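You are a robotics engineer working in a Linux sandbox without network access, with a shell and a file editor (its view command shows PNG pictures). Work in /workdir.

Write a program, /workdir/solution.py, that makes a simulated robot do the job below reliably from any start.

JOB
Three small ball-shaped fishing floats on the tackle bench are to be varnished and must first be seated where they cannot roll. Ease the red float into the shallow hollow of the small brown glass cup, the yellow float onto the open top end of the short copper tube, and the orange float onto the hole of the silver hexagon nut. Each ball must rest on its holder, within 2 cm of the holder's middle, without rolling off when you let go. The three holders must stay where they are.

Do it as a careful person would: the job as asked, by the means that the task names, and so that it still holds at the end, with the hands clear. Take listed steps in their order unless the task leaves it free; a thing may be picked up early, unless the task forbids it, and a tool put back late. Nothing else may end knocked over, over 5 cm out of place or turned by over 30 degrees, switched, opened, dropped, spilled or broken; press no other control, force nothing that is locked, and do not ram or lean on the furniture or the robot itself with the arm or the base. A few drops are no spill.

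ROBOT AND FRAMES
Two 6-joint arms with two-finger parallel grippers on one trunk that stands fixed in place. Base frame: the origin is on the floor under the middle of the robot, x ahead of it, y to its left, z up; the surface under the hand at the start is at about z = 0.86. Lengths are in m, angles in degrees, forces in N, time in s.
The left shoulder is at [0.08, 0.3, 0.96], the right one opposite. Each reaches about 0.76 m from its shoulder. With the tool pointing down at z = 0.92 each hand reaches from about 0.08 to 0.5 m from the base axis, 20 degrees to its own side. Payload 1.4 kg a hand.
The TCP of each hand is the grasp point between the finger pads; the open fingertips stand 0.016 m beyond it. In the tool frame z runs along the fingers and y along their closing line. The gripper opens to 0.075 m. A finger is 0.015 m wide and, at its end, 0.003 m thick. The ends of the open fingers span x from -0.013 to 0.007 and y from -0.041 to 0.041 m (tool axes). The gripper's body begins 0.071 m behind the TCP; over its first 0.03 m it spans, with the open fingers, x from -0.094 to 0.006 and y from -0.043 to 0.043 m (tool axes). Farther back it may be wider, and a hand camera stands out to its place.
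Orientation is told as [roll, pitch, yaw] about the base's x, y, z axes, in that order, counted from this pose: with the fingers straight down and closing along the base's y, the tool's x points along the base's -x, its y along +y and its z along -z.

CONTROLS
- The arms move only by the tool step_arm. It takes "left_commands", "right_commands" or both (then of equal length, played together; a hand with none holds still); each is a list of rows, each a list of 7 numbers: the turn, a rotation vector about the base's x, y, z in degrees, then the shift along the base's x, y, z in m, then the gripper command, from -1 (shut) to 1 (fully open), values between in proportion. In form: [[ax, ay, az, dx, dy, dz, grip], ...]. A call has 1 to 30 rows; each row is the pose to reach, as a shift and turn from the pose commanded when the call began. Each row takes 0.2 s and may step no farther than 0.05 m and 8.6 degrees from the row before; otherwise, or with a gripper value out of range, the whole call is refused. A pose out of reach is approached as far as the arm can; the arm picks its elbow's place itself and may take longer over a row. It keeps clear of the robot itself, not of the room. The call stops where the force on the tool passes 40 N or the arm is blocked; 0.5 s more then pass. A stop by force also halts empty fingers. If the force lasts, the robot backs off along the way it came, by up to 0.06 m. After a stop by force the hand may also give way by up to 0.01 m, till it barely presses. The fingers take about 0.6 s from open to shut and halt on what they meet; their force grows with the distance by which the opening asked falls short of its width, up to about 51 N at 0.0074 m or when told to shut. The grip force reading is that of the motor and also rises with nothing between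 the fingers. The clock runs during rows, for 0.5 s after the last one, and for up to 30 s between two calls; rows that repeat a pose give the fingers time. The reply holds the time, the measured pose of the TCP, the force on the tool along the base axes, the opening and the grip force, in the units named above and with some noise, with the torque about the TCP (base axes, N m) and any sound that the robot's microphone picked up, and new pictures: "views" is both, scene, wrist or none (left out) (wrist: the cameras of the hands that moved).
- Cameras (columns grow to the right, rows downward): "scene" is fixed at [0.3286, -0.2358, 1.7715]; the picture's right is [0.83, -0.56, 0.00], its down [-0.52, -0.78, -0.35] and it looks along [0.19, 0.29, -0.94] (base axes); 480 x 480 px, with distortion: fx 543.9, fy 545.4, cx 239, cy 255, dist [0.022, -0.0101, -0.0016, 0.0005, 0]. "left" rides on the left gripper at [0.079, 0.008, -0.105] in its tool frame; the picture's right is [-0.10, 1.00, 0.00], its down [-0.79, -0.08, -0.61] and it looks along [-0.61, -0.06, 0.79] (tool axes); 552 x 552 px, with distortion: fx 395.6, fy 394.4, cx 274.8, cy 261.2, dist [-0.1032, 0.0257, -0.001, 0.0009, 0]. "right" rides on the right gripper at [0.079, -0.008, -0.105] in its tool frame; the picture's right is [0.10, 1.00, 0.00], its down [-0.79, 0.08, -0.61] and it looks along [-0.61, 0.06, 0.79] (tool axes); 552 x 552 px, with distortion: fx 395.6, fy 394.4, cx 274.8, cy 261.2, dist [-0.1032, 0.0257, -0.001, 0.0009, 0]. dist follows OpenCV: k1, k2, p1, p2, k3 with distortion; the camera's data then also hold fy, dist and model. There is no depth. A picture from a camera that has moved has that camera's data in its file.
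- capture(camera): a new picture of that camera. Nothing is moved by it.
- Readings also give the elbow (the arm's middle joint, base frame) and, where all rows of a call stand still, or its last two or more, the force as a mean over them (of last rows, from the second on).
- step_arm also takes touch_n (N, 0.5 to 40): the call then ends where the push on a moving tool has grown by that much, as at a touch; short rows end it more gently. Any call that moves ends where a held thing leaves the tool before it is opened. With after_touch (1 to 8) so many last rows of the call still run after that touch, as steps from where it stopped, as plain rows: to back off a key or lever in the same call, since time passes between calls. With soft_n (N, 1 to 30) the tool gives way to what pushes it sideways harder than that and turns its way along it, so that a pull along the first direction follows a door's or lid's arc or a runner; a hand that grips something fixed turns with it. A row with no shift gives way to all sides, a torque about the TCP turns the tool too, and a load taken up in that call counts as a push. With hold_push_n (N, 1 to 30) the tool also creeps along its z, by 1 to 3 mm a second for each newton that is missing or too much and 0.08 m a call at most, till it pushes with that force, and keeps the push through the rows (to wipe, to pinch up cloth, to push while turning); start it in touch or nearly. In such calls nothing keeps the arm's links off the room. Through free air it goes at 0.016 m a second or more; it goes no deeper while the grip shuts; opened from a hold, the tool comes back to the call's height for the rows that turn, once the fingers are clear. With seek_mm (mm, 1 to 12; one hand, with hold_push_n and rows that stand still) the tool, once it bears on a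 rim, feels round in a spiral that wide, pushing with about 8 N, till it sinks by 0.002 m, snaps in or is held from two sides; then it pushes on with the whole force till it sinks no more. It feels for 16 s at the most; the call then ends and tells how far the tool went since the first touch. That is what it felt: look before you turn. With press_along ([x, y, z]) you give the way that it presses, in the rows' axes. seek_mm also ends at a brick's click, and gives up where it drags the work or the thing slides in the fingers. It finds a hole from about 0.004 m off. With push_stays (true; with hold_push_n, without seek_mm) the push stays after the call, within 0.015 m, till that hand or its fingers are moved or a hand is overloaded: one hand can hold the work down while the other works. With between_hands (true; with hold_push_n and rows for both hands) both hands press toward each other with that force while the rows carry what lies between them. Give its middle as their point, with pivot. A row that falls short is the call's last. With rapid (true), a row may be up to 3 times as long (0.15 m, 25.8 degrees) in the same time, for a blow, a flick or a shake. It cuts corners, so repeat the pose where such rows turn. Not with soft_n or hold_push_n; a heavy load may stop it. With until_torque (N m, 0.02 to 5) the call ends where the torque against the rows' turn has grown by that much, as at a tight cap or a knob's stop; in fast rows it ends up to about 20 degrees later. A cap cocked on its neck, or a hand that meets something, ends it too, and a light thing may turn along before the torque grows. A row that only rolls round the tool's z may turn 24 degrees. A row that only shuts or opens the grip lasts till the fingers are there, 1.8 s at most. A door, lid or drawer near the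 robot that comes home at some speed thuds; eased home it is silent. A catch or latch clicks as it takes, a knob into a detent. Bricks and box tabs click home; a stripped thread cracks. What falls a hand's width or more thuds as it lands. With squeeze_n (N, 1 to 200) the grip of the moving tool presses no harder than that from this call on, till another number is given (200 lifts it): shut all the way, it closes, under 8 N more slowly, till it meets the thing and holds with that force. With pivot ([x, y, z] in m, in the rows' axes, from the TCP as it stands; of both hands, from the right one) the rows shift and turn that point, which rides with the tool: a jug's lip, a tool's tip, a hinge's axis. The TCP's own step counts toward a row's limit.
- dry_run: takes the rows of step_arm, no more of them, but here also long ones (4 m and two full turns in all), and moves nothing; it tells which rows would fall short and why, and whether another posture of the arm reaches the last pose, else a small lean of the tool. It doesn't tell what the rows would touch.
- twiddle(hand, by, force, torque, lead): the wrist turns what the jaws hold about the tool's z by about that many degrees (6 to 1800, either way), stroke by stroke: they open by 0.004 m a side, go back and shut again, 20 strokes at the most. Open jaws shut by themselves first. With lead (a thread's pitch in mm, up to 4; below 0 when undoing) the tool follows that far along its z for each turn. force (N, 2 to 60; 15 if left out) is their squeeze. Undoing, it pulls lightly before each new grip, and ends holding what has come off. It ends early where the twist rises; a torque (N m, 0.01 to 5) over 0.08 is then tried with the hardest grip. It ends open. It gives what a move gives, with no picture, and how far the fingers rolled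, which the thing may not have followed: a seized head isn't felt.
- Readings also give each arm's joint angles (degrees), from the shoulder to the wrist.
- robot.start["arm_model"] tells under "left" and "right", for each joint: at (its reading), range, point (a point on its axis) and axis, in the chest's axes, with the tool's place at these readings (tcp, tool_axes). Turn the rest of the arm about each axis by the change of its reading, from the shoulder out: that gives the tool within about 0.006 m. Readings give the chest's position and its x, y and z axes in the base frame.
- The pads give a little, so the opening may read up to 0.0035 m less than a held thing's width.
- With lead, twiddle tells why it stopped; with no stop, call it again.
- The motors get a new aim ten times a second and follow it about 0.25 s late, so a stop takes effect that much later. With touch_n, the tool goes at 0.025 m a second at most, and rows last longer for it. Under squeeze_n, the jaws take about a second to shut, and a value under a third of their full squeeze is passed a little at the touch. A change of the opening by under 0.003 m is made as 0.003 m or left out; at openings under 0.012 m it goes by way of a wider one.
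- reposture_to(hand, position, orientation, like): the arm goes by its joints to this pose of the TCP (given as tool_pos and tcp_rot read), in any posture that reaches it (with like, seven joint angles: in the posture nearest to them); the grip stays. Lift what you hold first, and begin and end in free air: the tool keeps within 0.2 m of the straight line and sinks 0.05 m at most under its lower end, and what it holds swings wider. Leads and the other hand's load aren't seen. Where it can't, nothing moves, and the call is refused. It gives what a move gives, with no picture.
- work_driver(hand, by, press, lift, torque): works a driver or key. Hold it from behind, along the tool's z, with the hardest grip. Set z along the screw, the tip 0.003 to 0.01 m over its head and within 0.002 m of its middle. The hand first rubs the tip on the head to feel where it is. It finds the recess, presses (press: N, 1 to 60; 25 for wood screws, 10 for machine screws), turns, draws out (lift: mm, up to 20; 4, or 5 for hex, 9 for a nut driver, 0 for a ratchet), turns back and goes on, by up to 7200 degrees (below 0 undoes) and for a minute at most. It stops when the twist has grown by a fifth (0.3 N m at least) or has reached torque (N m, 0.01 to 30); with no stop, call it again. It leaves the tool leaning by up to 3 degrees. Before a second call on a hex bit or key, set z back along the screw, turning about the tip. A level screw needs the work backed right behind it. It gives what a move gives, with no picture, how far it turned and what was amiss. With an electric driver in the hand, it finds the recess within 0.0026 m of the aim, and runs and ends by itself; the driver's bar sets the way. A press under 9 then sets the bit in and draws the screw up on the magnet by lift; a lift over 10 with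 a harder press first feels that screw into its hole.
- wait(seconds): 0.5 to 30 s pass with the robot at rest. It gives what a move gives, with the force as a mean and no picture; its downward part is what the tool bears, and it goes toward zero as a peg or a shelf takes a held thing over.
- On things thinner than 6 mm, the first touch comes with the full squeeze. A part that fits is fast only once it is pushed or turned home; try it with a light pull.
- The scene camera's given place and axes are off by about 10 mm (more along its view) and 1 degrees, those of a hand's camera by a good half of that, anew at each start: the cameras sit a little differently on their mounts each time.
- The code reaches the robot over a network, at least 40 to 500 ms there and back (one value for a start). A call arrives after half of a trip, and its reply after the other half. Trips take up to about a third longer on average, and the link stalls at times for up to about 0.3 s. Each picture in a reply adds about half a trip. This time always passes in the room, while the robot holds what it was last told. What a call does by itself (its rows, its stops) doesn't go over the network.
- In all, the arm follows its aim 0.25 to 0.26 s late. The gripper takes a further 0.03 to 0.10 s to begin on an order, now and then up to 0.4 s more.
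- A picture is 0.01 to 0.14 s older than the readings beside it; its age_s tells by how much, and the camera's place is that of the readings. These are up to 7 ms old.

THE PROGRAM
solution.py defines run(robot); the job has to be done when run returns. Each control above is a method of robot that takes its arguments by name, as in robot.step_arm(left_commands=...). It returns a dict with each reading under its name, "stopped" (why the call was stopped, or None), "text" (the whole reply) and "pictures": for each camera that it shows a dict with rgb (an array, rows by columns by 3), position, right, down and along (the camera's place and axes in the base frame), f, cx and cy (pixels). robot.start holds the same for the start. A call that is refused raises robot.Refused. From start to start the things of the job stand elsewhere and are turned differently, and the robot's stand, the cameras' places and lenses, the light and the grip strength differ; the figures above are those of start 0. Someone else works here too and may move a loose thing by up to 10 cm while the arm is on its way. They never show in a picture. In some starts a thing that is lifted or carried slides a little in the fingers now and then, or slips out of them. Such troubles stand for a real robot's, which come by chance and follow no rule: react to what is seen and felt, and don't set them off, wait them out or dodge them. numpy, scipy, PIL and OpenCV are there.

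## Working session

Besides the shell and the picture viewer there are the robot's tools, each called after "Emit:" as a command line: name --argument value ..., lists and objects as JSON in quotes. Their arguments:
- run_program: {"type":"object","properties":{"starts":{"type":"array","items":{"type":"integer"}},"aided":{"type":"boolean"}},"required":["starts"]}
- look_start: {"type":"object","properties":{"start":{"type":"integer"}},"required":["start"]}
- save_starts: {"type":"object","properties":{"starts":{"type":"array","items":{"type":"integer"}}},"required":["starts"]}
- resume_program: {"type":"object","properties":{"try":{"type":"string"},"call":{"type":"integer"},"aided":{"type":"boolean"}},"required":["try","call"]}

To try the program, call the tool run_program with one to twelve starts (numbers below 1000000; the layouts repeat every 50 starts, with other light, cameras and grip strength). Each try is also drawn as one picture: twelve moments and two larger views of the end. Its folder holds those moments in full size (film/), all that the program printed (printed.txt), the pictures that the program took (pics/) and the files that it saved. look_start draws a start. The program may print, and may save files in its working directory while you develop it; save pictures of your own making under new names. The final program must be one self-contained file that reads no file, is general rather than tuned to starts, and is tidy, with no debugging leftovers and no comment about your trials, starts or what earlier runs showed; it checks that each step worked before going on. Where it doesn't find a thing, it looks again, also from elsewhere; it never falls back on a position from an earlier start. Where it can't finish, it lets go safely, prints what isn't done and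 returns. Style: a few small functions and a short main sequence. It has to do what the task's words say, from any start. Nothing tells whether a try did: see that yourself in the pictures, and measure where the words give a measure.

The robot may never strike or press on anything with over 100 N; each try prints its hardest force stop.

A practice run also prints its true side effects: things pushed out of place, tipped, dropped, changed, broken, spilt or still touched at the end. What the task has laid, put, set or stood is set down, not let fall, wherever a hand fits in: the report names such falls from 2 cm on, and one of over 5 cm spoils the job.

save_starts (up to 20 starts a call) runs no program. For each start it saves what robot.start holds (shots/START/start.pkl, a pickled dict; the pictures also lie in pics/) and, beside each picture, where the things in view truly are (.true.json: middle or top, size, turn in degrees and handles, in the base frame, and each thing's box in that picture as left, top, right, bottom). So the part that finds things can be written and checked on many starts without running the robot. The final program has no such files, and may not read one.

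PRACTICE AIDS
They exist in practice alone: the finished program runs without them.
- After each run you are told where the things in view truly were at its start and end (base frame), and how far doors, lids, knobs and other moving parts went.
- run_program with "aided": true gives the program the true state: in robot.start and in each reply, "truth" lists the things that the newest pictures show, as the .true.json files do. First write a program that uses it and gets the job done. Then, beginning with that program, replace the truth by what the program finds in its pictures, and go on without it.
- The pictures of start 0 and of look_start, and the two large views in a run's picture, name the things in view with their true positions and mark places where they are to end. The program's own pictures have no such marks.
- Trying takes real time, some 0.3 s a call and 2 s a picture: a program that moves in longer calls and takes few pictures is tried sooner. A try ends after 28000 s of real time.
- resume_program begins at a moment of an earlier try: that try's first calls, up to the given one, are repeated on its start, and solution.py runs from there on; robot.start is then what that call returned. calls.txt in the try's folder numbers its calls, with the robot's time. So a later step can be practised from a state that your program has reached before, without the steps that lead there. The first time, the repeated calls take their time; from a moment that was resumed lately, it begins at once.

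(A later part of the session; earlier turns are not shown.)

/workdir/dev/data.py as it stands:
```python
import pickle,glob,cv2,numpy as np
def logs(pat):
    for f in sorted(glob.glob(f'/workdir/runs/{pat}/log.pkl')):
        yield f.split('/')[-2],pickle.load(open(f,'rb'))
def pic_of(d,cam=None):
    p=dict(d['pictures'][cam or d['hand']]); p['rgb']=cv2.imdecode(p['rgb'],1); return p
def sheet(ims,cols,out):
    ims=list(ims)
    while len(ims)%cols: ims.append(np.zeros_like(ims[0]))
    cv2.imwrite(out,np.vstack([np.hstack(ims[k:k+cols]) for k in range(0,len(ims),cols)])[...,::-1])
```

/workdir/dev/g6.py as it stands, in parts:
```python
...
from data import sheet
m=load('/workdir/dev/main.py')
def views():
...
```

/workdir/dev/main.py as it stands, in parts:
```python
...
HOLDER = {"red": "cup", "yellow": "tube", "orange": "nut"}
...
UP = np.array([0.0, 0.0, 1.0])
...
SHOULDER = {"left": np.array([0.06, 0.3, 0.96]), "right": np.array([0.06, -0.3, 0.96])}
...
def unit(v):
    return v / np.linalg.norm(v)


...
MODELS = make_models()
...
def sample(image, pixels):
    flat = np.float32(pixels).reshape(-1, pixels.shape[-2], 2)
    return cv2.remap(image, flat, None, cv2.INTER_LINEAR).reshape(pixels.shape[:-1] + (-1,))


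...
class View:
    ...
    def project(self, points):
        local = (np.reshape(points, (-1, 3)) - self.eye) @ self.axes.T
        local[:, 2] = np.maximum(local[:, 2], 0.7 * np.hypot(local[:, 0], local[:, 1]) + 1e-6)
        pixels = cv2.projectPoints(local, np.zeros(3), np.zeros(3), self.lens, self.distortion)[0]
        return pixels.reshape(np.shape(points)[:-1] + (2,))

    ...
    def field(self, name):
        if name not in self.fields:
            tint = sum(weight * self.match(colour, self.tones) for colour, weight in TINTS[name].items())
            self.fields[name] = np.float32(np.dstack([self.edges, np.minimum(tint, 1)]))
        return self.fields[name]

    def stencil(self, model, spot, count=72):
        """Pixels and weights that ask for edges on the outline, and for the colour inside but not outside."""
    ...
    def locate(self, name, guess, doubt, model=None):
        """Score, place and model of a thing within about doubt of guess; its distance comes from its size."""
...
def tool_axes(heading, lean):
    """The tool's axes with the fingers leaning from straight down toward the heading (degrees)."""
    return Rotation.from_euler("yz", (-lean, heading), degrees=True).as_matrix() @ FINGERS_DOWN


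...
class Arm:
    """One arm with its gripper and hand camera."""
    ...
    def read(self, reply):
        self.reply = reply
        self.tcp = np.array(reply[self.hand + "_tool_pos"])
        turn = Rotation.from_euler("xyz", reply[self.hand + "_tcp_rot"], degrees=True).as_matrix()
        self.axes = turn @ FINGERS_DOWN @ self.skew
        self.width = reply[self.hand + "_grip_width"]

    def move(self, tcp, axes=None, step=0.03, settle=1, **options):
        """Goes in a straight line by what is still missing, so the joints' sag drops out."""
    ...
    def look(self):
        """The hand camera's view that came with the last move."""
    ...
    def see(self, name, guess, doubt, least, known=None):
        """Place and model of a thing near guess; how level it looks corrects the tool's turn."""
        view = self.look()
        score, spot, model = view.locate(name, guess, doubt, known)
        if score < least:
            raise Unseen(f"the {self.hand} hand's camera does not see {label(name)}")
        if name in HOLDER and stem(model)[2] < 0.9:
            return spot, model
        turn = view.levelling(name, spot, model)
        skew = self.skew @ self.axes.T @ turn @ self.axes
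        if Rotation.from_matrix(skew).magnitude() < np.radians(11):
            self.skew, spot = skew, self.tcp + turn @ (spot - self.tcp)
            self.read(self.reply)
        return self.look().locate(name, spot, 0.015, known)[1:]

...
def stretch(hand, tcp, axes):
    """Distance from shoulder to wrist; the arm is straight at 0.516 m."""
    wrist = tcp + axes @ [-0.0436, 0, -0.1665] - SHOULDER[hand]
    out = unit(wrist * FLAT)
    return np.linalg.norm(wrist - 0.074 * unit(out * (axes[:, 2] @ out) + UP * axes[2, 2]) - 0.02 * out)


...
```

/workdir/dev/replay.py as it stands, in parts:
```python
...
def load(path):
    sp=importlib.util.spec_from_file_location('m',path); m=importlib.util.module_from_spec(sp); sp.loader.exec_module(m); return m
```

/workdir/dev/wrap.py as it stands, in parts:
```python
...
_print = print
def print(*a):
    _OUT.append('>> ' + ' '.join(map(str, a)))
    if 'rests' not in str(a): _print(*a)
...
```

```bash
cd /workdir/dev && export OMP_NUM_THREADS=1 OPENBLAS_NUM_THREADS=1; cat > drift.py <<'E'
import pickle,numpy as np,cv2,sys
from data import *
import main as M
from scipy.spatial.transform import Rotation as R
np.set_printoptions(precision=0,suppress=True,linewidth=220,formatter={'float':lambda v:'%3.0f'%v})
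rows=[]
for pat in sys.argv[1:]:
  for name,L in logs(pat):
    cur=None
    for i,(tag,d) in enumerate(L):
        if 'seat_float/stand_off' in tag: cur=[]
        if cur is not None and 'seat_float' in tag and 'let_go' not in tag:
            h=d['hand']; tcp=np.array(d[h+'_tool_pos']); ax=R.from_euler('xyz',d[h+'_tcp_rot'],degrees=True).as_matrix()@M.FINGERS_DOWN
            b=[t for t in d['truth'] if t['name']=='bobber']
            if not b: continue
            t=min(b,key=lambda t:np.linalg.norm(np.array(t['centre'])-tcp))
            o=M.unit((tcp-M.SHOULDER[h])*M.FLAT); B=np.array([o,np.cross(M.UP,o),M.UP])
            cur.append((B@(np.array(t['centre'])-tcp-ax@[.004,0,.007])*1000,d[h+'_joint angles'],M.stretch(h,tcp,ax)))
        elif cur:
            if len(cur)>=6: rows.append((cur[-1][2],name[4:],h,i,cur))
            cur=None
for s,name,h,i,cur in sorted(rows,key=lambda r:r[0]):
    if s>0.46 or np.abs(cur[-1][0]-cur[3][0]).max()>2.5: print('%.3f'%s,name.ljust(8),h[0],i,'elbow',np.array([c[1][3] for c in cur]),'j1 %5.1f'%(cur[-1][1][0]-cur[1][1][0]),'rad',np.array([c[0][0] for c in cur]),'tan',np.array([c[0][1] for c in cur]),'z',np.array([c[0][2] for c in cur]))
E
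python drift.py '013_*' '014_*'
```

```text
0.463 start14  l 21 elbow [ 80  80  74  69  67  66] j1   2.2 rad [ -0   0  -1  -0  -0   0] tan [  1   1   4   3   4   3] z [ -2  -1  -1  -1  -2  -2]
0.465 start13  r 62 elbow [ 76  77  73  68  66  65] j1  -1.9 rad [ -3  -3  -3  -2  -3  -2] tan [ -1  -2   1  -0  -0  -0] z [ -1  -1  -2  -1  -1  -1]
0.465 start1   r 77 elbow [ 72  77  74  67  67  65] j1  -1.8 rad [ -1  -1  -1  -1  -1  -1] tan [ -4  -5  -2  -3  -3  -3] z [ -5  -5  -6  -6  -6  -6]
0.468 start19  l 60 elbow [ 73  79  76  68  66  64] j1   0.3 rad [ -1  -2  -1  -2  -2  -2] tan [ -2  -2   1   1  -2  -1] z [  2   2   2   1   1   2]
0.470 start9   r 68 elbow [ 73  76  72  67  66  62] j1  -1.8 rad [  2   1   1   2   1   1] tan [ -1  -0   2   2   2   1] z [  3   4   3   3   3   3]
0.475 start14  r 68 elbow [ 74  73  66  64  60  60] j1   2.1 rad [ -1  -1  -0  -0  -1  -0] tan [  3   3   1   1   1   2] z [  4   4   3   4   3   3]
0.483 start19  l 21 elbow [ 71  70  62  59  56  55] j1   1.7 rad [ -4  -4  -4  -4  -4  -4] tan [ -1  -1   1   1   2   2] z [  3   4   4   3   3   4]
0.488 start10  l 30 elbow [ 68  68  62  56  54  52] j1   1.5 rad [ -1  -0  -1  -0  -1  -1] tan [ -2  -2   0   1   1   2] z [  4   3   3   3   3   3]
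0.492 start9   l 48 elbow [ 62  62  57  52  50  48] j1   1.8 rad [ -1  -0  -0  -1  -0  -1] tan [ -0  -1   1   2   2   2] z [ -2  -2  -2  -2  -3  -3]
0.496 start16  r 47 elbow [ 62  64  58  51  49  45] j1  -1.7 rad [  1   1   1   1   1   1] tan [  0   1   3   3   3   3] z [  3   3   2   2   3   3]
0.496 start18  r 76 elbow [ 75  65  56  50  49  45] j1   1.5 rad [ -1  -1  -1  -1  -1  -1] tan [  2   2   1   1   1   1] z [ 12  11  10  11  10  10]
0.498 start15  l 21 elbow [ 66  63  55  47  47  44] j1   1.9 rad [ -1  -2  -1  -1  -1  -1] tan [ -4  -3  -1   0  -0  -0] z [  4   5   4   3   3   4]
0.502 start1   l 53 elbow [ 65  58  51  44  43  40] j1   2.4 rad [ -4  -4  -3  -4  -3  -4] tan [ -1   0   3   3   3   3] z [  7   7   7   6   6   6]
0.503 start10  l 51 elbow [ 67  57  50  46  41  40  40] j1   2.3 rad [  1   1   1   2   2   1   1] tan [ -2  -2  -0   1   1   1   1] z [  2   2   1   1   1   2   1]
0.503 start3   l 75 elbow [ 74  55  48  40  40  40] j1  -2.2 rad [ -0   0  -0  -0  -0  -0] tan [ -2  -3  -3  -3  -3  -3] z [ -2  -3  -3  -4  -4  -3]
0.503 start1   l 31 elbow [ 61  57  49  43  41  37  39] j1   3.2 rad [ -1  -1  -1  -1  -1  -1  -0] tan [ -2  -2   1   0   1   1   1] z [  7   6   5   5   5   5   5]
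0.503 start13  l 22 elbow [ 71  62  53  45  44  39] j1   2.1 rad [ -3  -3  -4  -3  -4  -4] tan [ -3  -2   2   2   2   2] z [  2   2   2   1  -0   1]
0.505 start16  l 27 elbow [ 76  58  49  40  41  38] j1  -0.1 rad [ -3  -3  -1   3   2   3] tan [ -5  -3  -1   7  10  11] z [ 15  14  11   8   8   7]
0.505 start3   r 24 elbow [ 68  57  51  41  41  36  37] j1  -1.5 rad [ -0  -0  -1  -1  -1  -1  -0] tan [  6   6   6   6   6   6   6] z [  5   5   5   5   5   5   4]
0.505 start14  l 48 elbow [ 67  59  50  43  41  37] j1  -1.5 rad [ -1  -1  -1  -0  -1  -0] tan [  0   1   2   1   1   1] z [ -2  -3  -3  -4  -4  -3]
0.505 start11  l 22 elbow [ 69  60  52  43  42  37] j1   1.5 rad [ -6  -6  -7  -6  -7  -6] tan [ -3  -3  -1  -0  -0  -1] z [ -1  -1  -1  -2  -2  -3]
0.508 start3   r 98 elbow [ 69  60  51  41  41  34] j1   1.9 rad [ -2  -1  -1  -1  -2  -2] tan [  5   5   2   2   2   2] z [  8   7   7   7   7   7]
0.512 start18  r 23 elbow [ 71  57  42  35  28  27  28] j1   0.4 rad [ -2  -2  -2  -1   1   2   1] tan [  2   5   5   4   6   7   6] z [ 10  10   9   5   1   0   2]
0.512 start9   r 28 elbow [ 71  57  46  39  33  28] j1   2.3 rad [ -2  -2  -2  -2  -2  -2] tan [  3   2  -1  -2  -1  -2] z [  2   2   2   1   1   1]
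0.512 start17  r 22 elbow [ 65  53  44  36  33  28] j1   2.7 rad [ -5  -4  -5  -5  -4  -5] tan [ -3  -4  -3  -4  -4  -5] z [  1  -1  -1  -1  -1  -2]
0.513 start13  l 42 elbow [ 72  57  47  39  33  26] j1  -1.2 rad [ -4  -4  -4  -4  -4  -4] tan [ -0   2   0  -1   1   0] z [  4   3   3   3   3   3]
0.513 start17  l 69 elbow [ 62  56  48  39  30  25] j1  -2.3 rad [ -2  -3  -4  -8 -12 -13] tan [  5   4   5   8  11  13] z [-13 -15 -15 -15 -16 -16]
0.515 start17  l 42 elbow [ 66  51  39  18  16  20  20] j1   2.2 rad [  0  -1  -7 -15 -15 -15 -15] tan [  3   3   8  16  13  14  14] z [-14 -15 -15 -16 -16 -16 -16]
```

```bash
cd /workdir/dev && export OMP_NUM_THREADS=1 OPENBLAS_NUM_THREADS=1; python - <<'E'
import pickle,numpy as np,cv2
from data import *
L=pickle.load(open('../runs/014_start17/log.pkl','rb'))
ims=[pic_of(L[i][1])['rgb'] for i in (36,37,38,66,67,68)]
sheet(ims,3,'/workdir/dev/v.png')
for i in list(range(35,42))+list(range(63,70)):
    d=L[i][1]; print(i,d['time_s'],d['left_tool_pos'],d['left_elbow'],d['left_moment'],[(t['name'],t['centre']) for t in d['truth'] if t['name'] in('bobber','copper coupler')], d['text'][-200:] if i in (38,39) else '')
E
ls ../runs/014_start17/film
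```

```text
35 83.4 [0.61, 0.1351, 1.0248] [0.2151, 0.255, 1.183] [0.0, -0.08, -0.01] [('bobber', [0.614, 0.137, 1.003]), ('copper coupler', [0.706, 0.124, 0.877]), ('bobber', [0.608, 0.057, 0.888]), ('bobber', [0.411, -0.196, 0.876])] 
36 85.8 [0.65, 0.1507, 0.9973] [0.2591, 0.2531, 1.1489] [-0.03, -0.07, 0.02] [('bobber', [0.652, 0.153, 0.975]), ('copper coupler', [0.706, 0.124, 0.877]), ('bobber', [0.608, 0.057, 0.888]), ('bobber', [0.411, -0.196, 0.876])] 
37 88.0 [0.6785, 0.138, 0.9645] [0.2899, 0.243, 1.1112] [-0.02, -0.05, -0.02] [('bobber', [0.676, 0.147, 0.942]), ('copper coupler', [0.706, 0.124, 0.877]), ('bobber', [0.608, 0.057, 0.888]), ('bobber', [0.411, -0.196, 0.876])] 
38 89.9 [0.6963, 0.1254, 0.9476] [0.316, 0.2332, 1.0591] [0.0, -0.05, -0.08] [('bobber', [0.689, 0.144, 0.924]), ('copper coupler', [0.706, 0.124, 0.877]), ('bobber', [0.608, 0.057, 0.888]), ('bobber', [0.411, -0.196, 0.876])] elbow: [0.07, -0.3051, 1.2239]
left joints allow a turn about the tool's z of: [120.0, -120.0]
chest position: [-0.0001, 0.0001, 0.9602]
chest axes: [[1.0, 0.0, 0.0], [0.0, 1.0, 0.0], [0.0, 0.0, 1.0]]
39 91.2 [0.696, 0.1231, 0.9449] [0.3178, 0.2308, 1.054] [-0.01, -0.07, -0.04] [('bobber', [0.688, 0.139, 0.921]), ('copper coupler', [0.706, 0.124, 0.877]), ('bobber', [0.608, 0.057, 0.888]), ('bobber', [0.411, -0.196, 0.876])] elbow: [0.07, -0.3051, 1.2239]
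left joints allow a turn about the tool's z of: [120.0, -120.0]
chest position: [-0.0001, 0.0001, 0.9602]
chest axes: [[1.0, 0.0, 0.0], [0.0, 1.0, 0.0], [0.0, 0.0, 1.0]]
40 92.5 [0.6968, 0.1169, 0.9338] [0.316, 0.2289, 1.056] [0.04, 0.08, -0.04] [('bobber', [0.689, 0.133, 0.91]), ('copper coupler', [0.706, 0.124, 0.877]), ('bobber', [0.608, 0.057, 0.888]), ('bobber', [0.411, -0.196, 0.876])] 
41 93.5 [0.6968, 0.1165, 0.9333] [0.3149, 0.229, 1.0581] [0.02, 0.07, -0.07] [('bobber', [0.689, 0.133, 0.91]), ('copper coupler', [0.706, 0.124, 0.877]), ('bobber', [0.608, 0.057, 0.888]), ('bobber', [0.411, -0.196, 0.876])] 
63 143.0 [0.6019, 0.102, 1.0246] [0.215, 0.2289, 1.177] [-0.01, -0.06, -0.09] [('bobber', [0.605, 0.107, 1.004]), ('copper coupler', [0.706, 0.124, 0.877]), ('bobber', [0.608, 0.057, 0.888]), ('bobber', [0.411, -0.196, 0.876])] 
64 145.4 [0.6411, 0.117, 0.9934] [0.2459, 0.228, 1.1539] [0.03, 0.12, 0.02] [('bobber', [0.643, 0.121, 0.971]), ('copper coupler', [0.706, 0.124, 0.877]), ('bobber', [0.608, 0.057, 0.888]), ('bobber', [0.411, -0.196, 0.876])] 
65 147.5 [0.6725, 0.1194, 0.965] [0.273, 0.2239, 1.124] [-0.02, -0.06, 0.0] [('bobber', [0.673, 0.125, 0.943]), ('copper coupler', [0.706, 0.124, 0.877]), ('bobber', [0.608, 0.057, 0.888]), ('bobber', [0.411, -0.196, 0.876])] 
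66 149.3 [0.6905, 0.1167, 0.9464] [0.2912, 0.219, 1.0981] [-0.04, -0.06, 0.05] [('bobber', [0.688, 0.127, 0.924]), ('copper coupler', [0.706, 0.124, 0.877]), ('bobber', [0.608, 0.057, 0.888]), ('bobber', [0.411, -0.196, 0.876])] 
67 151.0 [0.7001, 0.1116, 0.9369] [0.303, 0.2139, 1.0751] [-0.05, -0.08, 0.05] [('bobber', [0.695, 0.125, 0.914]), ('copper coupler', [0.706, 0.124, 0.877]), ('bobber', [0.608, 0.057, 0.888]), ('bobber', [0.411, -0.196, 0.876])] 
68 152.6 [0.7062, 0.1164, 0.9335] [0.309, 0.215, 1.0629] [0.03, -0.02, 0.07] [('bobber', [0.7, 0.132, 0.91]), ('copper coupler', [0.706, 0.124, 0.877]), ('bobber', [0.608, 0.057, 0.888]), ('bobber', [0.411, -0.196, 0.876])] 
69 154.7 [0.7062, 0.1165, 0.9335] [0.309, 0.215, 1.0629] [0.03, -0.02, 0.03] [('bobber', [0.7, 0.131, 0.91]), ('copper coupler', [0.706, 0.124, 0.877]), ('bobber', [0.608, 0.057, 0.888]), ('bobber', [0.411, -0.196, 0.876])] 
00_0s.png
01_16s.png
02_32s.png
03_50s.png
04_63s.png
05_86s.png
06_99s.png
07_114s.png
08_138s.png
09_161s.png
10_191s.png
11_206s.png
```

View /workdir/dev/v.png

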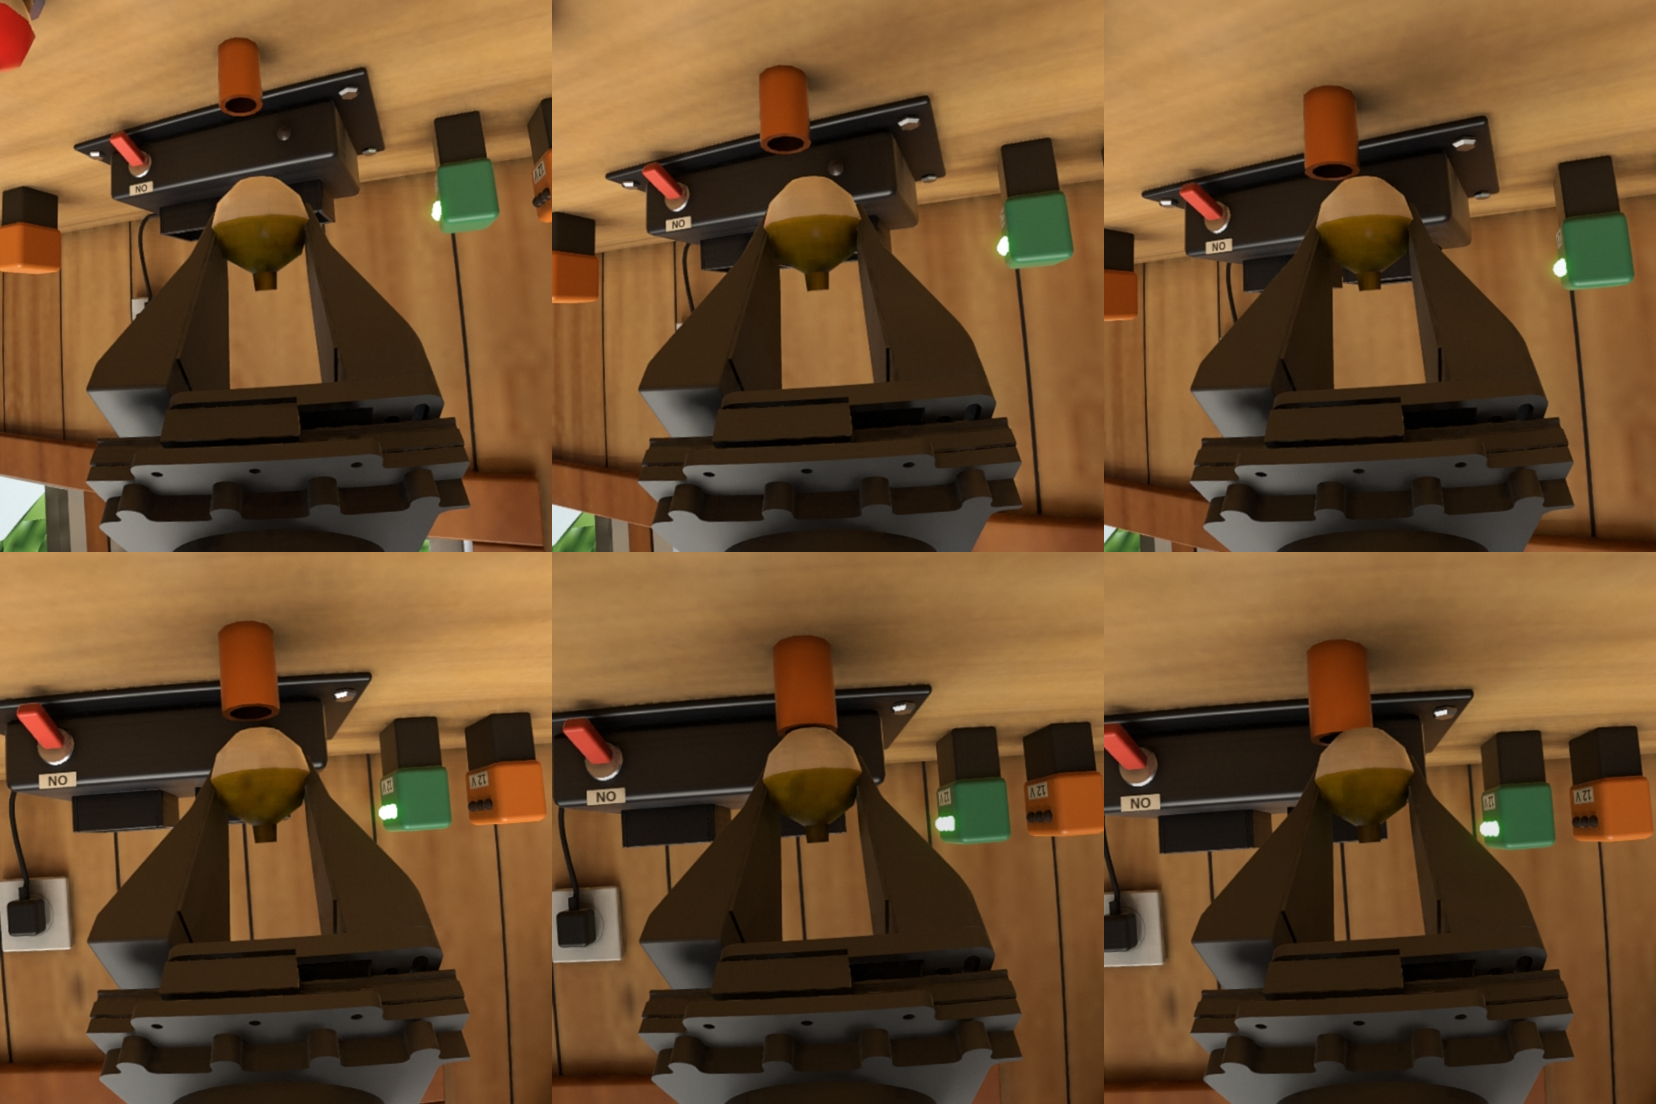

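View /workdir/runs/014_start17/film/05_86s.png

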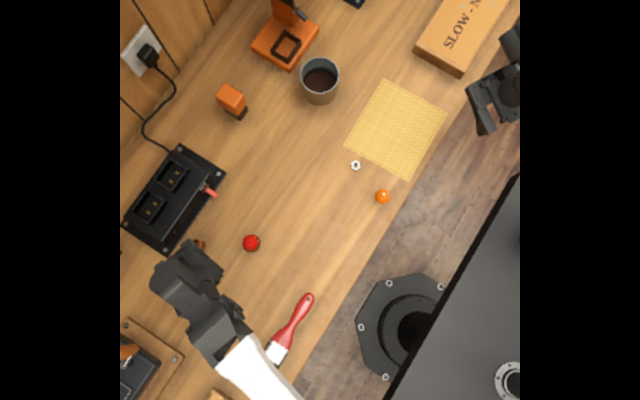

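```bash
cd /workdir/dev && export OMP_NUM_THREADS=1 OPENBLAS_NUM_THREADS=1; cat > occ.py <<'E'
# offline: holder fit in the last legs with / without masking the held float
import pickle,numpy as np,cv2,sys
from data import *
import main as M
from scipy.spatial.transform import Rotation as R
from multiprocessing import Pool
np.set_printoptions(precision=1,suppress=True,linewidth=220,formatter={'float':lambda v:'%5.1f'%v})
H={'cup':('caster cup',.872),'tube':('copper coupler',.894),'nut':('hex nut',.870)}
def arm_at(d,st):
    a=M.Arm.__new__(M.Arm); a.hand=d['hand']; a.skew=R.from_matrix(st['skew']).as_matrix(); a.mount=st['mount']; a.hold=st['hold']; a.colour=None; a.brightest=0
    d=dict(d); d['pictures']={a.hand:pic_of(d)}; a.read(d); return a
def job(f):
    L=pickle.load(open(f,'rb')); out=[]; T0={}; leg=0
    for i,(tag,d) in enumerate(L):
        for t in d.get('truth',[]):
            if 'centre' in t: T0[t['name']]=np.array(t['centre'])
        if 'seat_float/stand_off' in tag: leg=0
        if 'seat_float/close_in' not in tag or not d['pictures']: continue
        leg+=1
        if leg<2: continue
        st=L[i+1][1].get('state') or d['state']
        if np.abs(st['skew']@st['skew'].T-np.eye(3)).max()>1e-3: continue
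        st=dict(st,skew=L[i-leg+2][1]['state']['skew'],hold=d['state']['hold'])
        a=arm_at(d,st); hol=M.HOLDER[d['state']['colour']]
        c=T0[H[hol][0]].copy(); c[2]=H[hol][1]
        b=np.array(min((t for t in d['truth'] if t['name']=='bobber'),key=lambda t:np.linalg.norm(np.array(t['centre'])-a.tcp))['centre'])
        ball=a.tcp+a.axes@a.hold; true=ball+c-b
        o=M.unit(a.axes[:,2]*M.FLAT); B=np.array([o,np.cross(M.UP,o),M.UP]); res=[]
        guess=true+B.T@np.random.RandomState(i).uniform(-.004,.004,3)
        for mask in (0,1):
            v=a.look(); vis=1
            if mask:
                m=np.ones(v.edges.shape[:2],np.float32)
                cv2.fillConvexPoly(m,cv2.convexHull(np.int32(v.project(ball+1.12*M.MODELS['float'][0][0][0]))),0)
                v.field(hol)[:]*=m[...,None]
                px,w=v.stencil(M.MODELS[hol][1][0],true); vis=M.sample(m,px[None,:72]).mean()
            s,p,_=v.locate(hol,guess,0.011); res.append(np.r_[s,vis,B@(p-true)*1000])
        out.append((f.split('/')[-2],i,hol,min(leg,5),np.array(res)))
    return out
if __name__=='__main__':
    fs=[f for p in sys.argv[1:] for f in sorted(glob.glob(f'/workdir/runs/{p}/log.pkl'))]
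    A=sum(Pool(2).map(job,fs),[]); pickle.dump(A,open('occ.pkl','wb'))
    for hol in H:
        for leg in (2,3,4,5):
            X=np.array([r[4] for r in A if r[2]==hol and r[3]==leg])
            for m in (0,1): print(hol,leg,len(X),'mask',m,'score %.2f min %.2f vis %.2f'%(X[:,m,0].mean(),X[:,m,0].min(),X[:,m,1].mean()),'mean',X[:,m,2:].mean(0),'sd',X[:,m,2:].std(0),'max',abs(X[:,m,2:]).max(0))
E
python occ.py '013_*' '014_*'
```

```text
cup 2 12 mask 0 score 2.60 min 2.11 vis 1.00 mean [ -0.2  -0.1   0.1] sd [  0.6   0.8   0.6] max [  1.1   1.8   1.2]
cup 2 12 mask 1 score 2.52 min 2.03 vis 0.92 mean [ -0.2  -0.1   0.1] sd [  0.6   0.8   0.6] max [  1.1   1.8   1.2]
cup 3 12 mask 0 score 2.34 min 1.85 vis 1.00 mean [ -0.2  -0.1   0.2] sd [  0.5   0.6   0.5] max [  1.1   1.3   1.0]
cup 3 12 mask 1 score 2.25 min 1.80 vis 0.87 mean [ -0.2  -0.1   0.2] sd [  0.5   0.6   0.5] max [  1.1   1.3   1.1]
cup 4 12 mask 0 score 1.80 min 1.30 vis 1.00 mean [ -0.4  -0.1  -0.1] sd [  0.6   0.3   0.5] max [  1.4   0.7   0.9]
cup 4 12 mask 1 score 1.63 min 1.05 vis 0.71 mean [ -0.5  -0.1   0.0] sd [  0.4   0.3   0.4] max [  1.1   0.6   0.8]
cup 5 15 mask 0 score 1.81 min 1.45 vis 1.00 mean [ -0.3  -0.3   0.2] sd [  0.6   0.4   0.3] max [  1.3   1.0   0.8]
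cup 5 15 mask 1 score 1.61 min 1.29 vis 0.72 mean [ -0.2  -0.3   0.1] sd [  0.5   0.4   0.3] max [  1.3   1.0   0.7]
tube 2 14 mask 0 score 2.73 min 2.30 vis 1.00 mean [ -0.3   0.1   0.4] sd [  0.8   1.0   0.4] max [  1.9   2.4   1.4]
tube 2 14 mask 1 score 2.71 min 2.30 vis 0.97 mean [ -0.3   0.1   0.4] sd [  0.8   1.0   0.4] max [  1.9   2.4   1.4]
tube 3 14 mask 0 score 2.58 min 2.17 vis 1.00 mean [ -0.3   0.1   0.4] sd [  0.8   0.4   0.4] max [  1.9   0.8   1.3]
tube 3 14 mask 1 score 2.51 min 2.22 vis 0.89 mean [ -0.3   0.1   0.4] sd [  0.8   0.5   0.5] max [  1.9   0.9   1.3]
tube 4 14 mask 0 score 2.38 min 2.01 vis 1.00 mean [ -0.4   0.2   0.4] sd [  1.2   0.4   0.9] max [  3.4   0.8   2.6]
tube 4 14 mask 1 score 2.27 min 1.89 vis 0.77 mean [ -0.1   0.2   0.1] sd [  0.8   0.4   0.5] max [  1.9   0.8   1.0]
tube 5 16 mask 0 score 2.10 min 1.62 vis 1.00 mean [ -0.4   0.1   0.6] sd [  1.1   0.6   0.9] max [  2.2   1.3   2.1]
tube 5 16 mask 1 score 1.92 min 1.46 vis 0.61 mean [  0.5   0.1  -0.2] sd [  1.3   0.6   1.0] max [  3.2   1.2   2.4]
nut 2 13 mask 0 score 2.17 min 1.83 vis 1.00 mean [  0.1   0.7  -0.7] sd [  0.6   0.8   0.7] max [  1.0   2.5   2.0]
nut 2 13 mask 1 score 2.14 min 1.71 vis 0.94 mean [  0.0   0.7  -0.7] sd [  0.6   0.7   0.7] max [  1.0   2.5   2.0]
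nut 3 13 mask 0 score 1.66 min 0.93 vis 1.00 mean [ -0.2   0.4   0.1] sd [  0.9   0.7   1.0] max [  1.9   2.1   2.1]
nut 3 13 mask 1 score 1.50 min 0.58 vis 0.76 mean [ -0.4   0.5  -0.4] sd [  1.0   0.6   0.8] max [  2.7   2.1   2.3]
nut 4 13 mask 0 score 1.17 min 0.78 vis 1.00 mean [  0.3   0.1   1.6] sd [  1.7   0.4   2.9] max [  5.2   0.8   8.4]
nut 4 13 mask 1 score 0.98 min 0.49 vis 0.55 mean [  0.1   0.5  -0.7] sd [  2.0   1.2   2.7] max [  4.0   2.8   7.5]
nut 5 13 mask 0 score 1.12 min 0.67 vis 1.00 mean [  0.1   0.4   0.1] sd [  2.0   0.8   1.2] max [  5.7   1.9   2.8]
nut 5 13 mask 1 score 0.85 min 0.33 vis 0.49 mean [ -0.3   0.6  -1.5] sd [  2.5   0.7   1.4] max [  8.0   2.7   4.2]
```

```bash
cd /workdir && cp dev/main.py dev/main_v2.py && python - <<'E'
s=open('dev/main.py').read()
old="""        skew = self.skew @ self.axes.T @ turn @ self.axes
        if Rotation.from_matrix(skew).magnitude() < np.radians(11):
            self.skew, spot = skew, self.tcp + turn @ (spot - self.tcp)
"""
new="""        skew = Rotation.from_matrix(self.skew @ self.axes.T @ turn @ self.axes)
        if skew.magnitude() < np.radians(11):
            self.skew, spot = skew.as_matrix(), self.tcp + turn @ (spot - self.tcp)
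"""
assert old in s
open('dev/main.py','w').write(s.replace(old,new))
E
cat > dev/x_cam.py <<'E'


def seat_float(arm, bench, axes, up):
    h = arm.hand
    def truth():
        t = min((t for t in arm.reply['truth'] if t['name'] == 'bobber'), key=lambda t: np.linalg.norm(np.array(t['centre']) - arm.tcp))
        return t['centre'], t['tilt']
    lean0 = np.degrees(np.arccos(up[2] * -1))
    _print('pick lean', lean0, 'hold', arm.hold, 'mount', arm.mount)
    for lean, z0 in ((76, 0.945), (66, 0.925), (58, 0.905)):
        ax = tool_axes(-35, lean)
        arm.move(np.array([0.56, -0.02, 1.0]), ax, 0.02, views='wrist')
        arm.move(np.array([0.56, -0.02, z0 + 0.02]), ax, 0.02, views='wrist')
        for k in range(16):
            arm.move(arm.tcp - 0.004 * UP, step=0.002, settle=3, views='wrist')
            c, tilt = truth()
            _print(lean, k, 'read z %.4f' % arm.tcp[2], 'true', c, 'tilt', tilt, arm.reply[h + '_tcp_rot'], arm.reply[h + '_wrist_force'], arm.reply[h + '_moment'])
            if arm.reply[h + '_wrist_force'][2] > 12 or c[2] < 0.882: break
    arm.move(arm.tcp + 0.08 * UP)
    raise SystemExit
_run2 = run
def run(robot):
    try: _run2(robot)
    except SystemExit: pass
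E
cat dev/main.py dev/wrap.py dev/x_cam.py > solution.py
```

```text
(no output)
```

Emit:
run_program --starts '[19]' --aided true

```text
start 19: the program ran to its end; ended at 149 s after 68 calls; force stops 0; side effects: bobber is still touched; picture: runs/015_start19/film.png
truly, at the start (base frame, m): bobber middle [0.423, 0.077, 0.876], turned 13.0 degrees; copper coupler middle [0.537, 0.329, 0.877], turned -125.0 degrees; bobber middle [0.501, 0.147, 0.876], turned 82.0 degrees; caster cup middle [0.615, 0.183, 0.866], turned -163.0 degrees; bobber middle [0.449, 0.017, 0.876], turned -118.0 degrees; hex nut middle [0.563, 0.069, 0.865], turned 53.0 degrees; paint brush middle [0.43, 0.341, 0.868], turned 90.0 degrees; reel cloth middle [0.47, -0.31, 0.86], its own corners [[0.563, -0.407, 0.86], [0.556, -0.207, 0.86], [0.377, -0.213, 0.86], [0.384, -0.413, 0.86]], 100% lying open; sanding block middle [0.47, 0.561, 0.875], turned 90.0 degrees; middle top tackle chest drawer middle [0.615, 0.355, 0.702], slid to 0.0 (shut 0.0, open 0.385); spooler crank middle [0.67, 0.416, 0.977], turned to 0.0 degrees (shut 0.0, open 360.0); right top tackle chest drawer middle [0.614, -0.059, 0.703], slid to 0.0 (shut 0.0, open 0.385); reel spool middle [0.47, 0.69, 0.878], turned -90.0 degrees; charger switch middle [0.75, 0.06, 0.879], turned to -0.0 degrees (shut 0.0, open 50.0); middle second tackle chest drawer middle [0.615, 0.355, 0.517], slid to 0.0 (shut 0.0, open 0.385)
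truly, at the end (base frame, m): copper coupler middle [0.537, 0.329, 0.877], turned -125.0 degrees; bobber middle [0.561, -0.022, 0.939], turned 67.0 degrees; caster cup middle [0.615, 0.183, 0.866], turned -163.0 degrees; bobber middle [0.449, 0.017, 0.876], turned -118.0 degrees; hex nut middle [0.563, 0.069, 0.865], turned 53.0 degrees; charger switch middle [0.75, 0.06, 0.879], turned to -0.0 degrees (shut 0.0, open 50.0); varnish tin middle [0.68, -0.199, 0.895], turned 0.0 degrees; right top tackle chest drawer middle [0.614, -0.059, 0.703], slid to 0.0 (shut 0.0, open 0.385); reel cloth middle [0.47, -0.31, 0.86], its own corners [[0.563, -0.407, 0.86], [0.556, -0.207, 0.86], [0.377, -0.213, 0.86], [0.384, -0.413, 0.86]], 100% lying open; battery pack middle [0.82, -0.14, 0.905], turned 0.0 degrees; dock sign middle [0.47, -0.68, 0.88], turned -90.0 degrees; dock lamp switch middle [0.795, -0.299, 0.938], turned to -0.0 degrees (shut 0.0, open 50.0); dock lamp middle [0.821, -0.27, 1.0], turned -90.0 degrees; paint brush middle [0.43, 0.341, 0.868], turned 90.0 degrees; pack charger cord middle [0.956, -0.034, 0.89]; right second tackle chest drawer middle [0.614, -0.059, 0.518], slid to 0.0 (shut 0.0, open 0.385)
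truly, parts that move: middle top tackle chest drawer slides from 0 (shut) to 385 (open) mm: 0 at the start, 0 to 0 on the way, 0 at the end; spooler crank turns from 0 (shut) to 360 (open) degrees: 0 at the start, 0 to 0 on the way, 0 at the end; right top tackle chest drawer slides from 0 (shut) to 385 (open) mm: 0 at the start, 0 to 0 on the way, 0 at the end; charger switch turns from 0 (shut) to 50 (open) degrees: -0 at the start, -0 to -0 on the way, -0 at the end; middle second tackle chest drawer slides from 0 (shut) to 385 (open) mm: 0 at the start, 0 to 0 on the way, 0 at the end; aerator switch turns from 0 (shut) to 50 (open) degrees: -0 at the start, -0 to -0 on the way, -0 at the end; dock lamp switch turns from 0 (shut) to 50 (open) degrees: -0 at the start, -0 to -0 on the way, -0 at the end; right second tackle chest drawer slides from 0 (shut) to 385 (open) mm: 0 at the start, 0 to 0 on the way, 0 at the end
6.6, -36.1] [0.3, 0.0, 1.8] [0.05, 0.05, 0.0]
66 9 read z 0.9217 true [0.564, -0.021, 0.917] tilt 33 [1.4, -66.5, -36.0] [1.4, -0.6, 2.3] [0.03, 0.08, -0.04]
66 10 read z 0.9184 true [0.564, -0.021, 0.914] tilt 33 [1.4, -66.5, -36.1] [0.5, -0.2, 1.9] [0.05, 0.09, 0.0]
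66 11 read z 0.9140 true [0.563, -0.021, 0.909] tilt 32 [1.4, -66.4, -36.0] [0.1, 0.6, 1.8] [0.05, 0.05, -0.01]
66 12 read z 0.9120 true [0.563, -0.021, 0.907] tilt 33 [1.4, -66.5, -36.1] [0.5, 0.5, 2.1] [0.04, 0.05, -0.05]
66 13 read z 0.9081 true [0.564, -0.022, 0.904] tilt 33 [1.4, -66.6, -36.1] [0.5, 0.0, 1.1] [0.06, 0.05, -0.06]
66 14 read z 0.9051 true [0.564, -0.022, 0.901] tilt 33 [1.4, -66.6, -36.1] [0.1, -0.1, 3.3] [0.21, 0.28, -0.08]
66 15 read z 0.9050 true [0.564, -0.022, 0.901] tilt 33 [1.5, -66.7, -36.1] [0.6, 0.5, 5.5] [0.6, 0.98, -0.09]
58 0 read z 0.9399 true [0.562, -0.023, 0.935] tilt 25 [0.9, -58.7, -35.4] [-1.2, -0.9, 0.9] [0.0, 0.05, 0.03]
58 1 read z 0.9367 true [0.563, -0.023, 0.932] tilt 25 [0.9, -58.7, -35.4] [0.5, 0.2, 1.8] [0.03, 0.08, 0.02]
58 2 read z 0.9329 true [0.563, -0.023, 0.928] tilt 25 [0.9, -58.8, -35.4] [-0.1, -0.3, 1.3] [0.06, 0.04, 0.0]
58 3 read z 0.9288 true [0.562, -0.023, 0.924] tilt 25 [0.9, -58.8, -35.4] [-0.1, -0.6, 2.4] [0.04, 0.07, 0.03]
58 4 read z 0.9240 true [0.562, -0.022, 0.919] tilt 25 [0.9, -58.7, -35.4] [-1.2, 0.5, 1.5] [0.03, 0.05, 0.01]
58 5 read z 0.9206 true [0.563, -0.023, 0.915] tilt 25 [0.9, -58.8, -35.4] [0.0, 0.2, 1.4] [0.07, 0.05, 0.03]
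58 6 read z 0.9154 true [0.563, -0.023, 0.91] tilt 25 [0.9, -58.7, -35.4] [0.7, -0.5, 1.7] [0.04, 0.03, -0.01]
58 7 read z 0.9128 true [0.563, -0.023, 0.908] tilt 25 [0.9, -58.8, -35.4] [0.5, -0.2, 2.2] [0.0, 0.05, 0.06]
58 8 read z 0.9083 true [0.563, -0.023, 0.903] tilt 25 [0.9, -58.8, -35.3] [0.1, 0.2, 2.2] [0.05, 0.02, -0.01]
58 9 read z 0.9038 true [0.563, -0.023, 0.899] tilt 25 [0.9, -58.8, -35.3] [0.4, -0.7, 1.4] [0.02, 0.06, 0.02]
58 10 read z 0.8991 true [0.563, -0.023, 0.894] tilt 25 [0.8, -58.7, -35.3] [-0.5, -0.1, 0.7] [0.03, 0.01, 0.01]
58 11 read z 0.8959 true [0.564, -0.024, 0.891] tilt 25 [0.8, -58.8, -35.3] [0.2, -0.9, 1.4] [0.05, 0.05, 0.02]
58 12 read z 0.8930 true [0.563, -0.023, 0.888] tilt 25 [0.8, -58.8, -35.4] [0.1, -1.1, 1.7] [0.04, 0.06, 0.01]
58 13 read z 0.8878 true [0.562, -0.023, 0.883] tilt 25 [0.8, -58.7, -35.3] [0.5, 0.2, 1.6] [-0.02, 0.04, -0.01]
58 14 read z 0.8864 true [0.564, -0.024, 0.881] tilt 25 [0.9, -59.1, -35.4] [-0.4, -0.1, 1.9] [0.07, 0.08, 0.05]
```

```bash
cd /workdir && head -22 runs/015_start19/printed.txt | cut -c1-200
```

```text
pick lean 34.14968910893886 hold [0.0031075 0.        0.0070594] mount [ 0.0017271   0.00351392 -0.00475917]
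76 0 read z 0.9669 true [0.564, -0.023, 0.963] tilt 42 [2.0, -76.3, -36.7] [-0.8, 0.3, 1.8] [-0.02, 0.08, 0.03]
76 1 read z 0.9650 true [0.565, -0.023, 0.962] tilt 43 [2.0, -76.6, -36.7] [-0.5, 0.1, 2.0] [0.03, 0.09, 0.05]
76 2 read z 0.9603 true [0.564, -0.022, 0.957] tilt 43 [2.0, -76.4, -36.7] [0.7, 0.6, 1.8] [-0.02, 0.12, 0.0]
76 3 read z 0.9567 true [0.565, -0.023, 0.953] tilt 43 [2.0, -76.5, -36.7] [0.1, -0.8, 1.6] [0.02, 0.06, 0.08]
76 4 read z 0.9538 true [0.565, -0.023, 0.95] tilt 43 [2.0, -76.5, -36.7] [0.3, -0.3, 1.6] [-0.02, 0.09, 0.05]
76 5 read z 0.9489 true [0.565, -0.023, 0.945] tilt 43 [2.0, -76.5, -36.7] [0.0, -0.6, 2.1] [0.0, 0.05, 0.01]
76 6 read z 0.9448 true [0.565, -0.023, 0.942] tilt 43 [2.0, -76.6, -36.8] [-0.5, -0.3, 2.4] [0.02, 0.11, 0.07]
76 7 read z 0.9402 true [0.564, -0.022, 0.937] tilt 43 [2.0, -76.4, -36.7] [0.9, 0.0, 2.2] [0.03, 0.1, 0.01]
76 8 read z 0.9364 true [0.565, -0.023, 0.933] tilt 43 [2.0, -76.4, -36.7] [-0.7, 0.3, 2.7] [-0.01, 0.06, 0.03]
76 9 read z 0.9327 true [0.565, -0.023, 0.929] tilt 43 [2.0, -76.4, -36.7] [0.1, 0.5, 1.1] [0.01, 0.09, 0.02]
76 10 read z 0.9311 true [0.565, -0.023, 0.928] tilt 43 [2.1, -76.7, -36.9] [0.4, 0.9, 3.6] [0.37, 0.58, -0.01]
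76 11 read z 0.9316 true [0.566, -0.024, 0.929] tilt 43 [2.3, -77.0, -37.0] [-0.1, 0.5, 4.7] [0.39, 0.66, -0.04]
76 12 read z 0.9324 true [0.566, -0.024, 0.93] tilt 44 [2.5, -77.5, -37.2] [-0.3, 1.1, 7.7] [0.86, 1.36, 0.06]
76 13 read z 0.9336 true [0.567, -0.024, 0.931] tilt 44 [2.7, -78.0, -37.5] [-2.9, 2.2, 7.9] [0.68, 1.0, 0.05]
76 14 read z 0.9346 true [0.567, -0.025, 0.932] tilt 45 [3.0, -78.5, -37.7] [-4.0, 2.6, 11.0] [1.2, 1.77, -0.01]
76 15 read z 0.9355 true [0.568, -0.025, 0.934] tilt 45 [3.3, -78.9, -38.0] [-5.2, 3.8, 10.8] [1.08, 1.67, 0.03]
66 0 read z 0.9586 true [0.563, -0.021, 0.954] tilt 33 [1.4, -66.5, -36.0] [1.5, 0.4, 1.4] [0.04, 0.07, -0.01]
66 1 read z 0.9537 true [0.564, -0.021, 0.949] tilt 32 [1.4, -66.3, -36.0] [-0.6, 0.7, 1.7] [0.07, 0.06, 0.01]
66 2 read z 0.9519 true [0.564, -0.021, 0.948] tilt 33 [1.4, -66.5, -36.0] [0.2, -0.1, 2.6] [0.06, 0.04, 0.01]
66 3 read z 0.9482 true [0.564, -0.021, 0.944] tilt 33 [1.4, -66.6, -36.0] [0.5, -0.2, 2.7] [0.04, 0.1, -0.03]
66 4 read z 0.9425 true [0.564, -0.021, 0.938] tilt 33 [1.4, -66.5, -36.0] [-0.6, 0.6, 1.9] [0.04, 0.1, -0.05]
```

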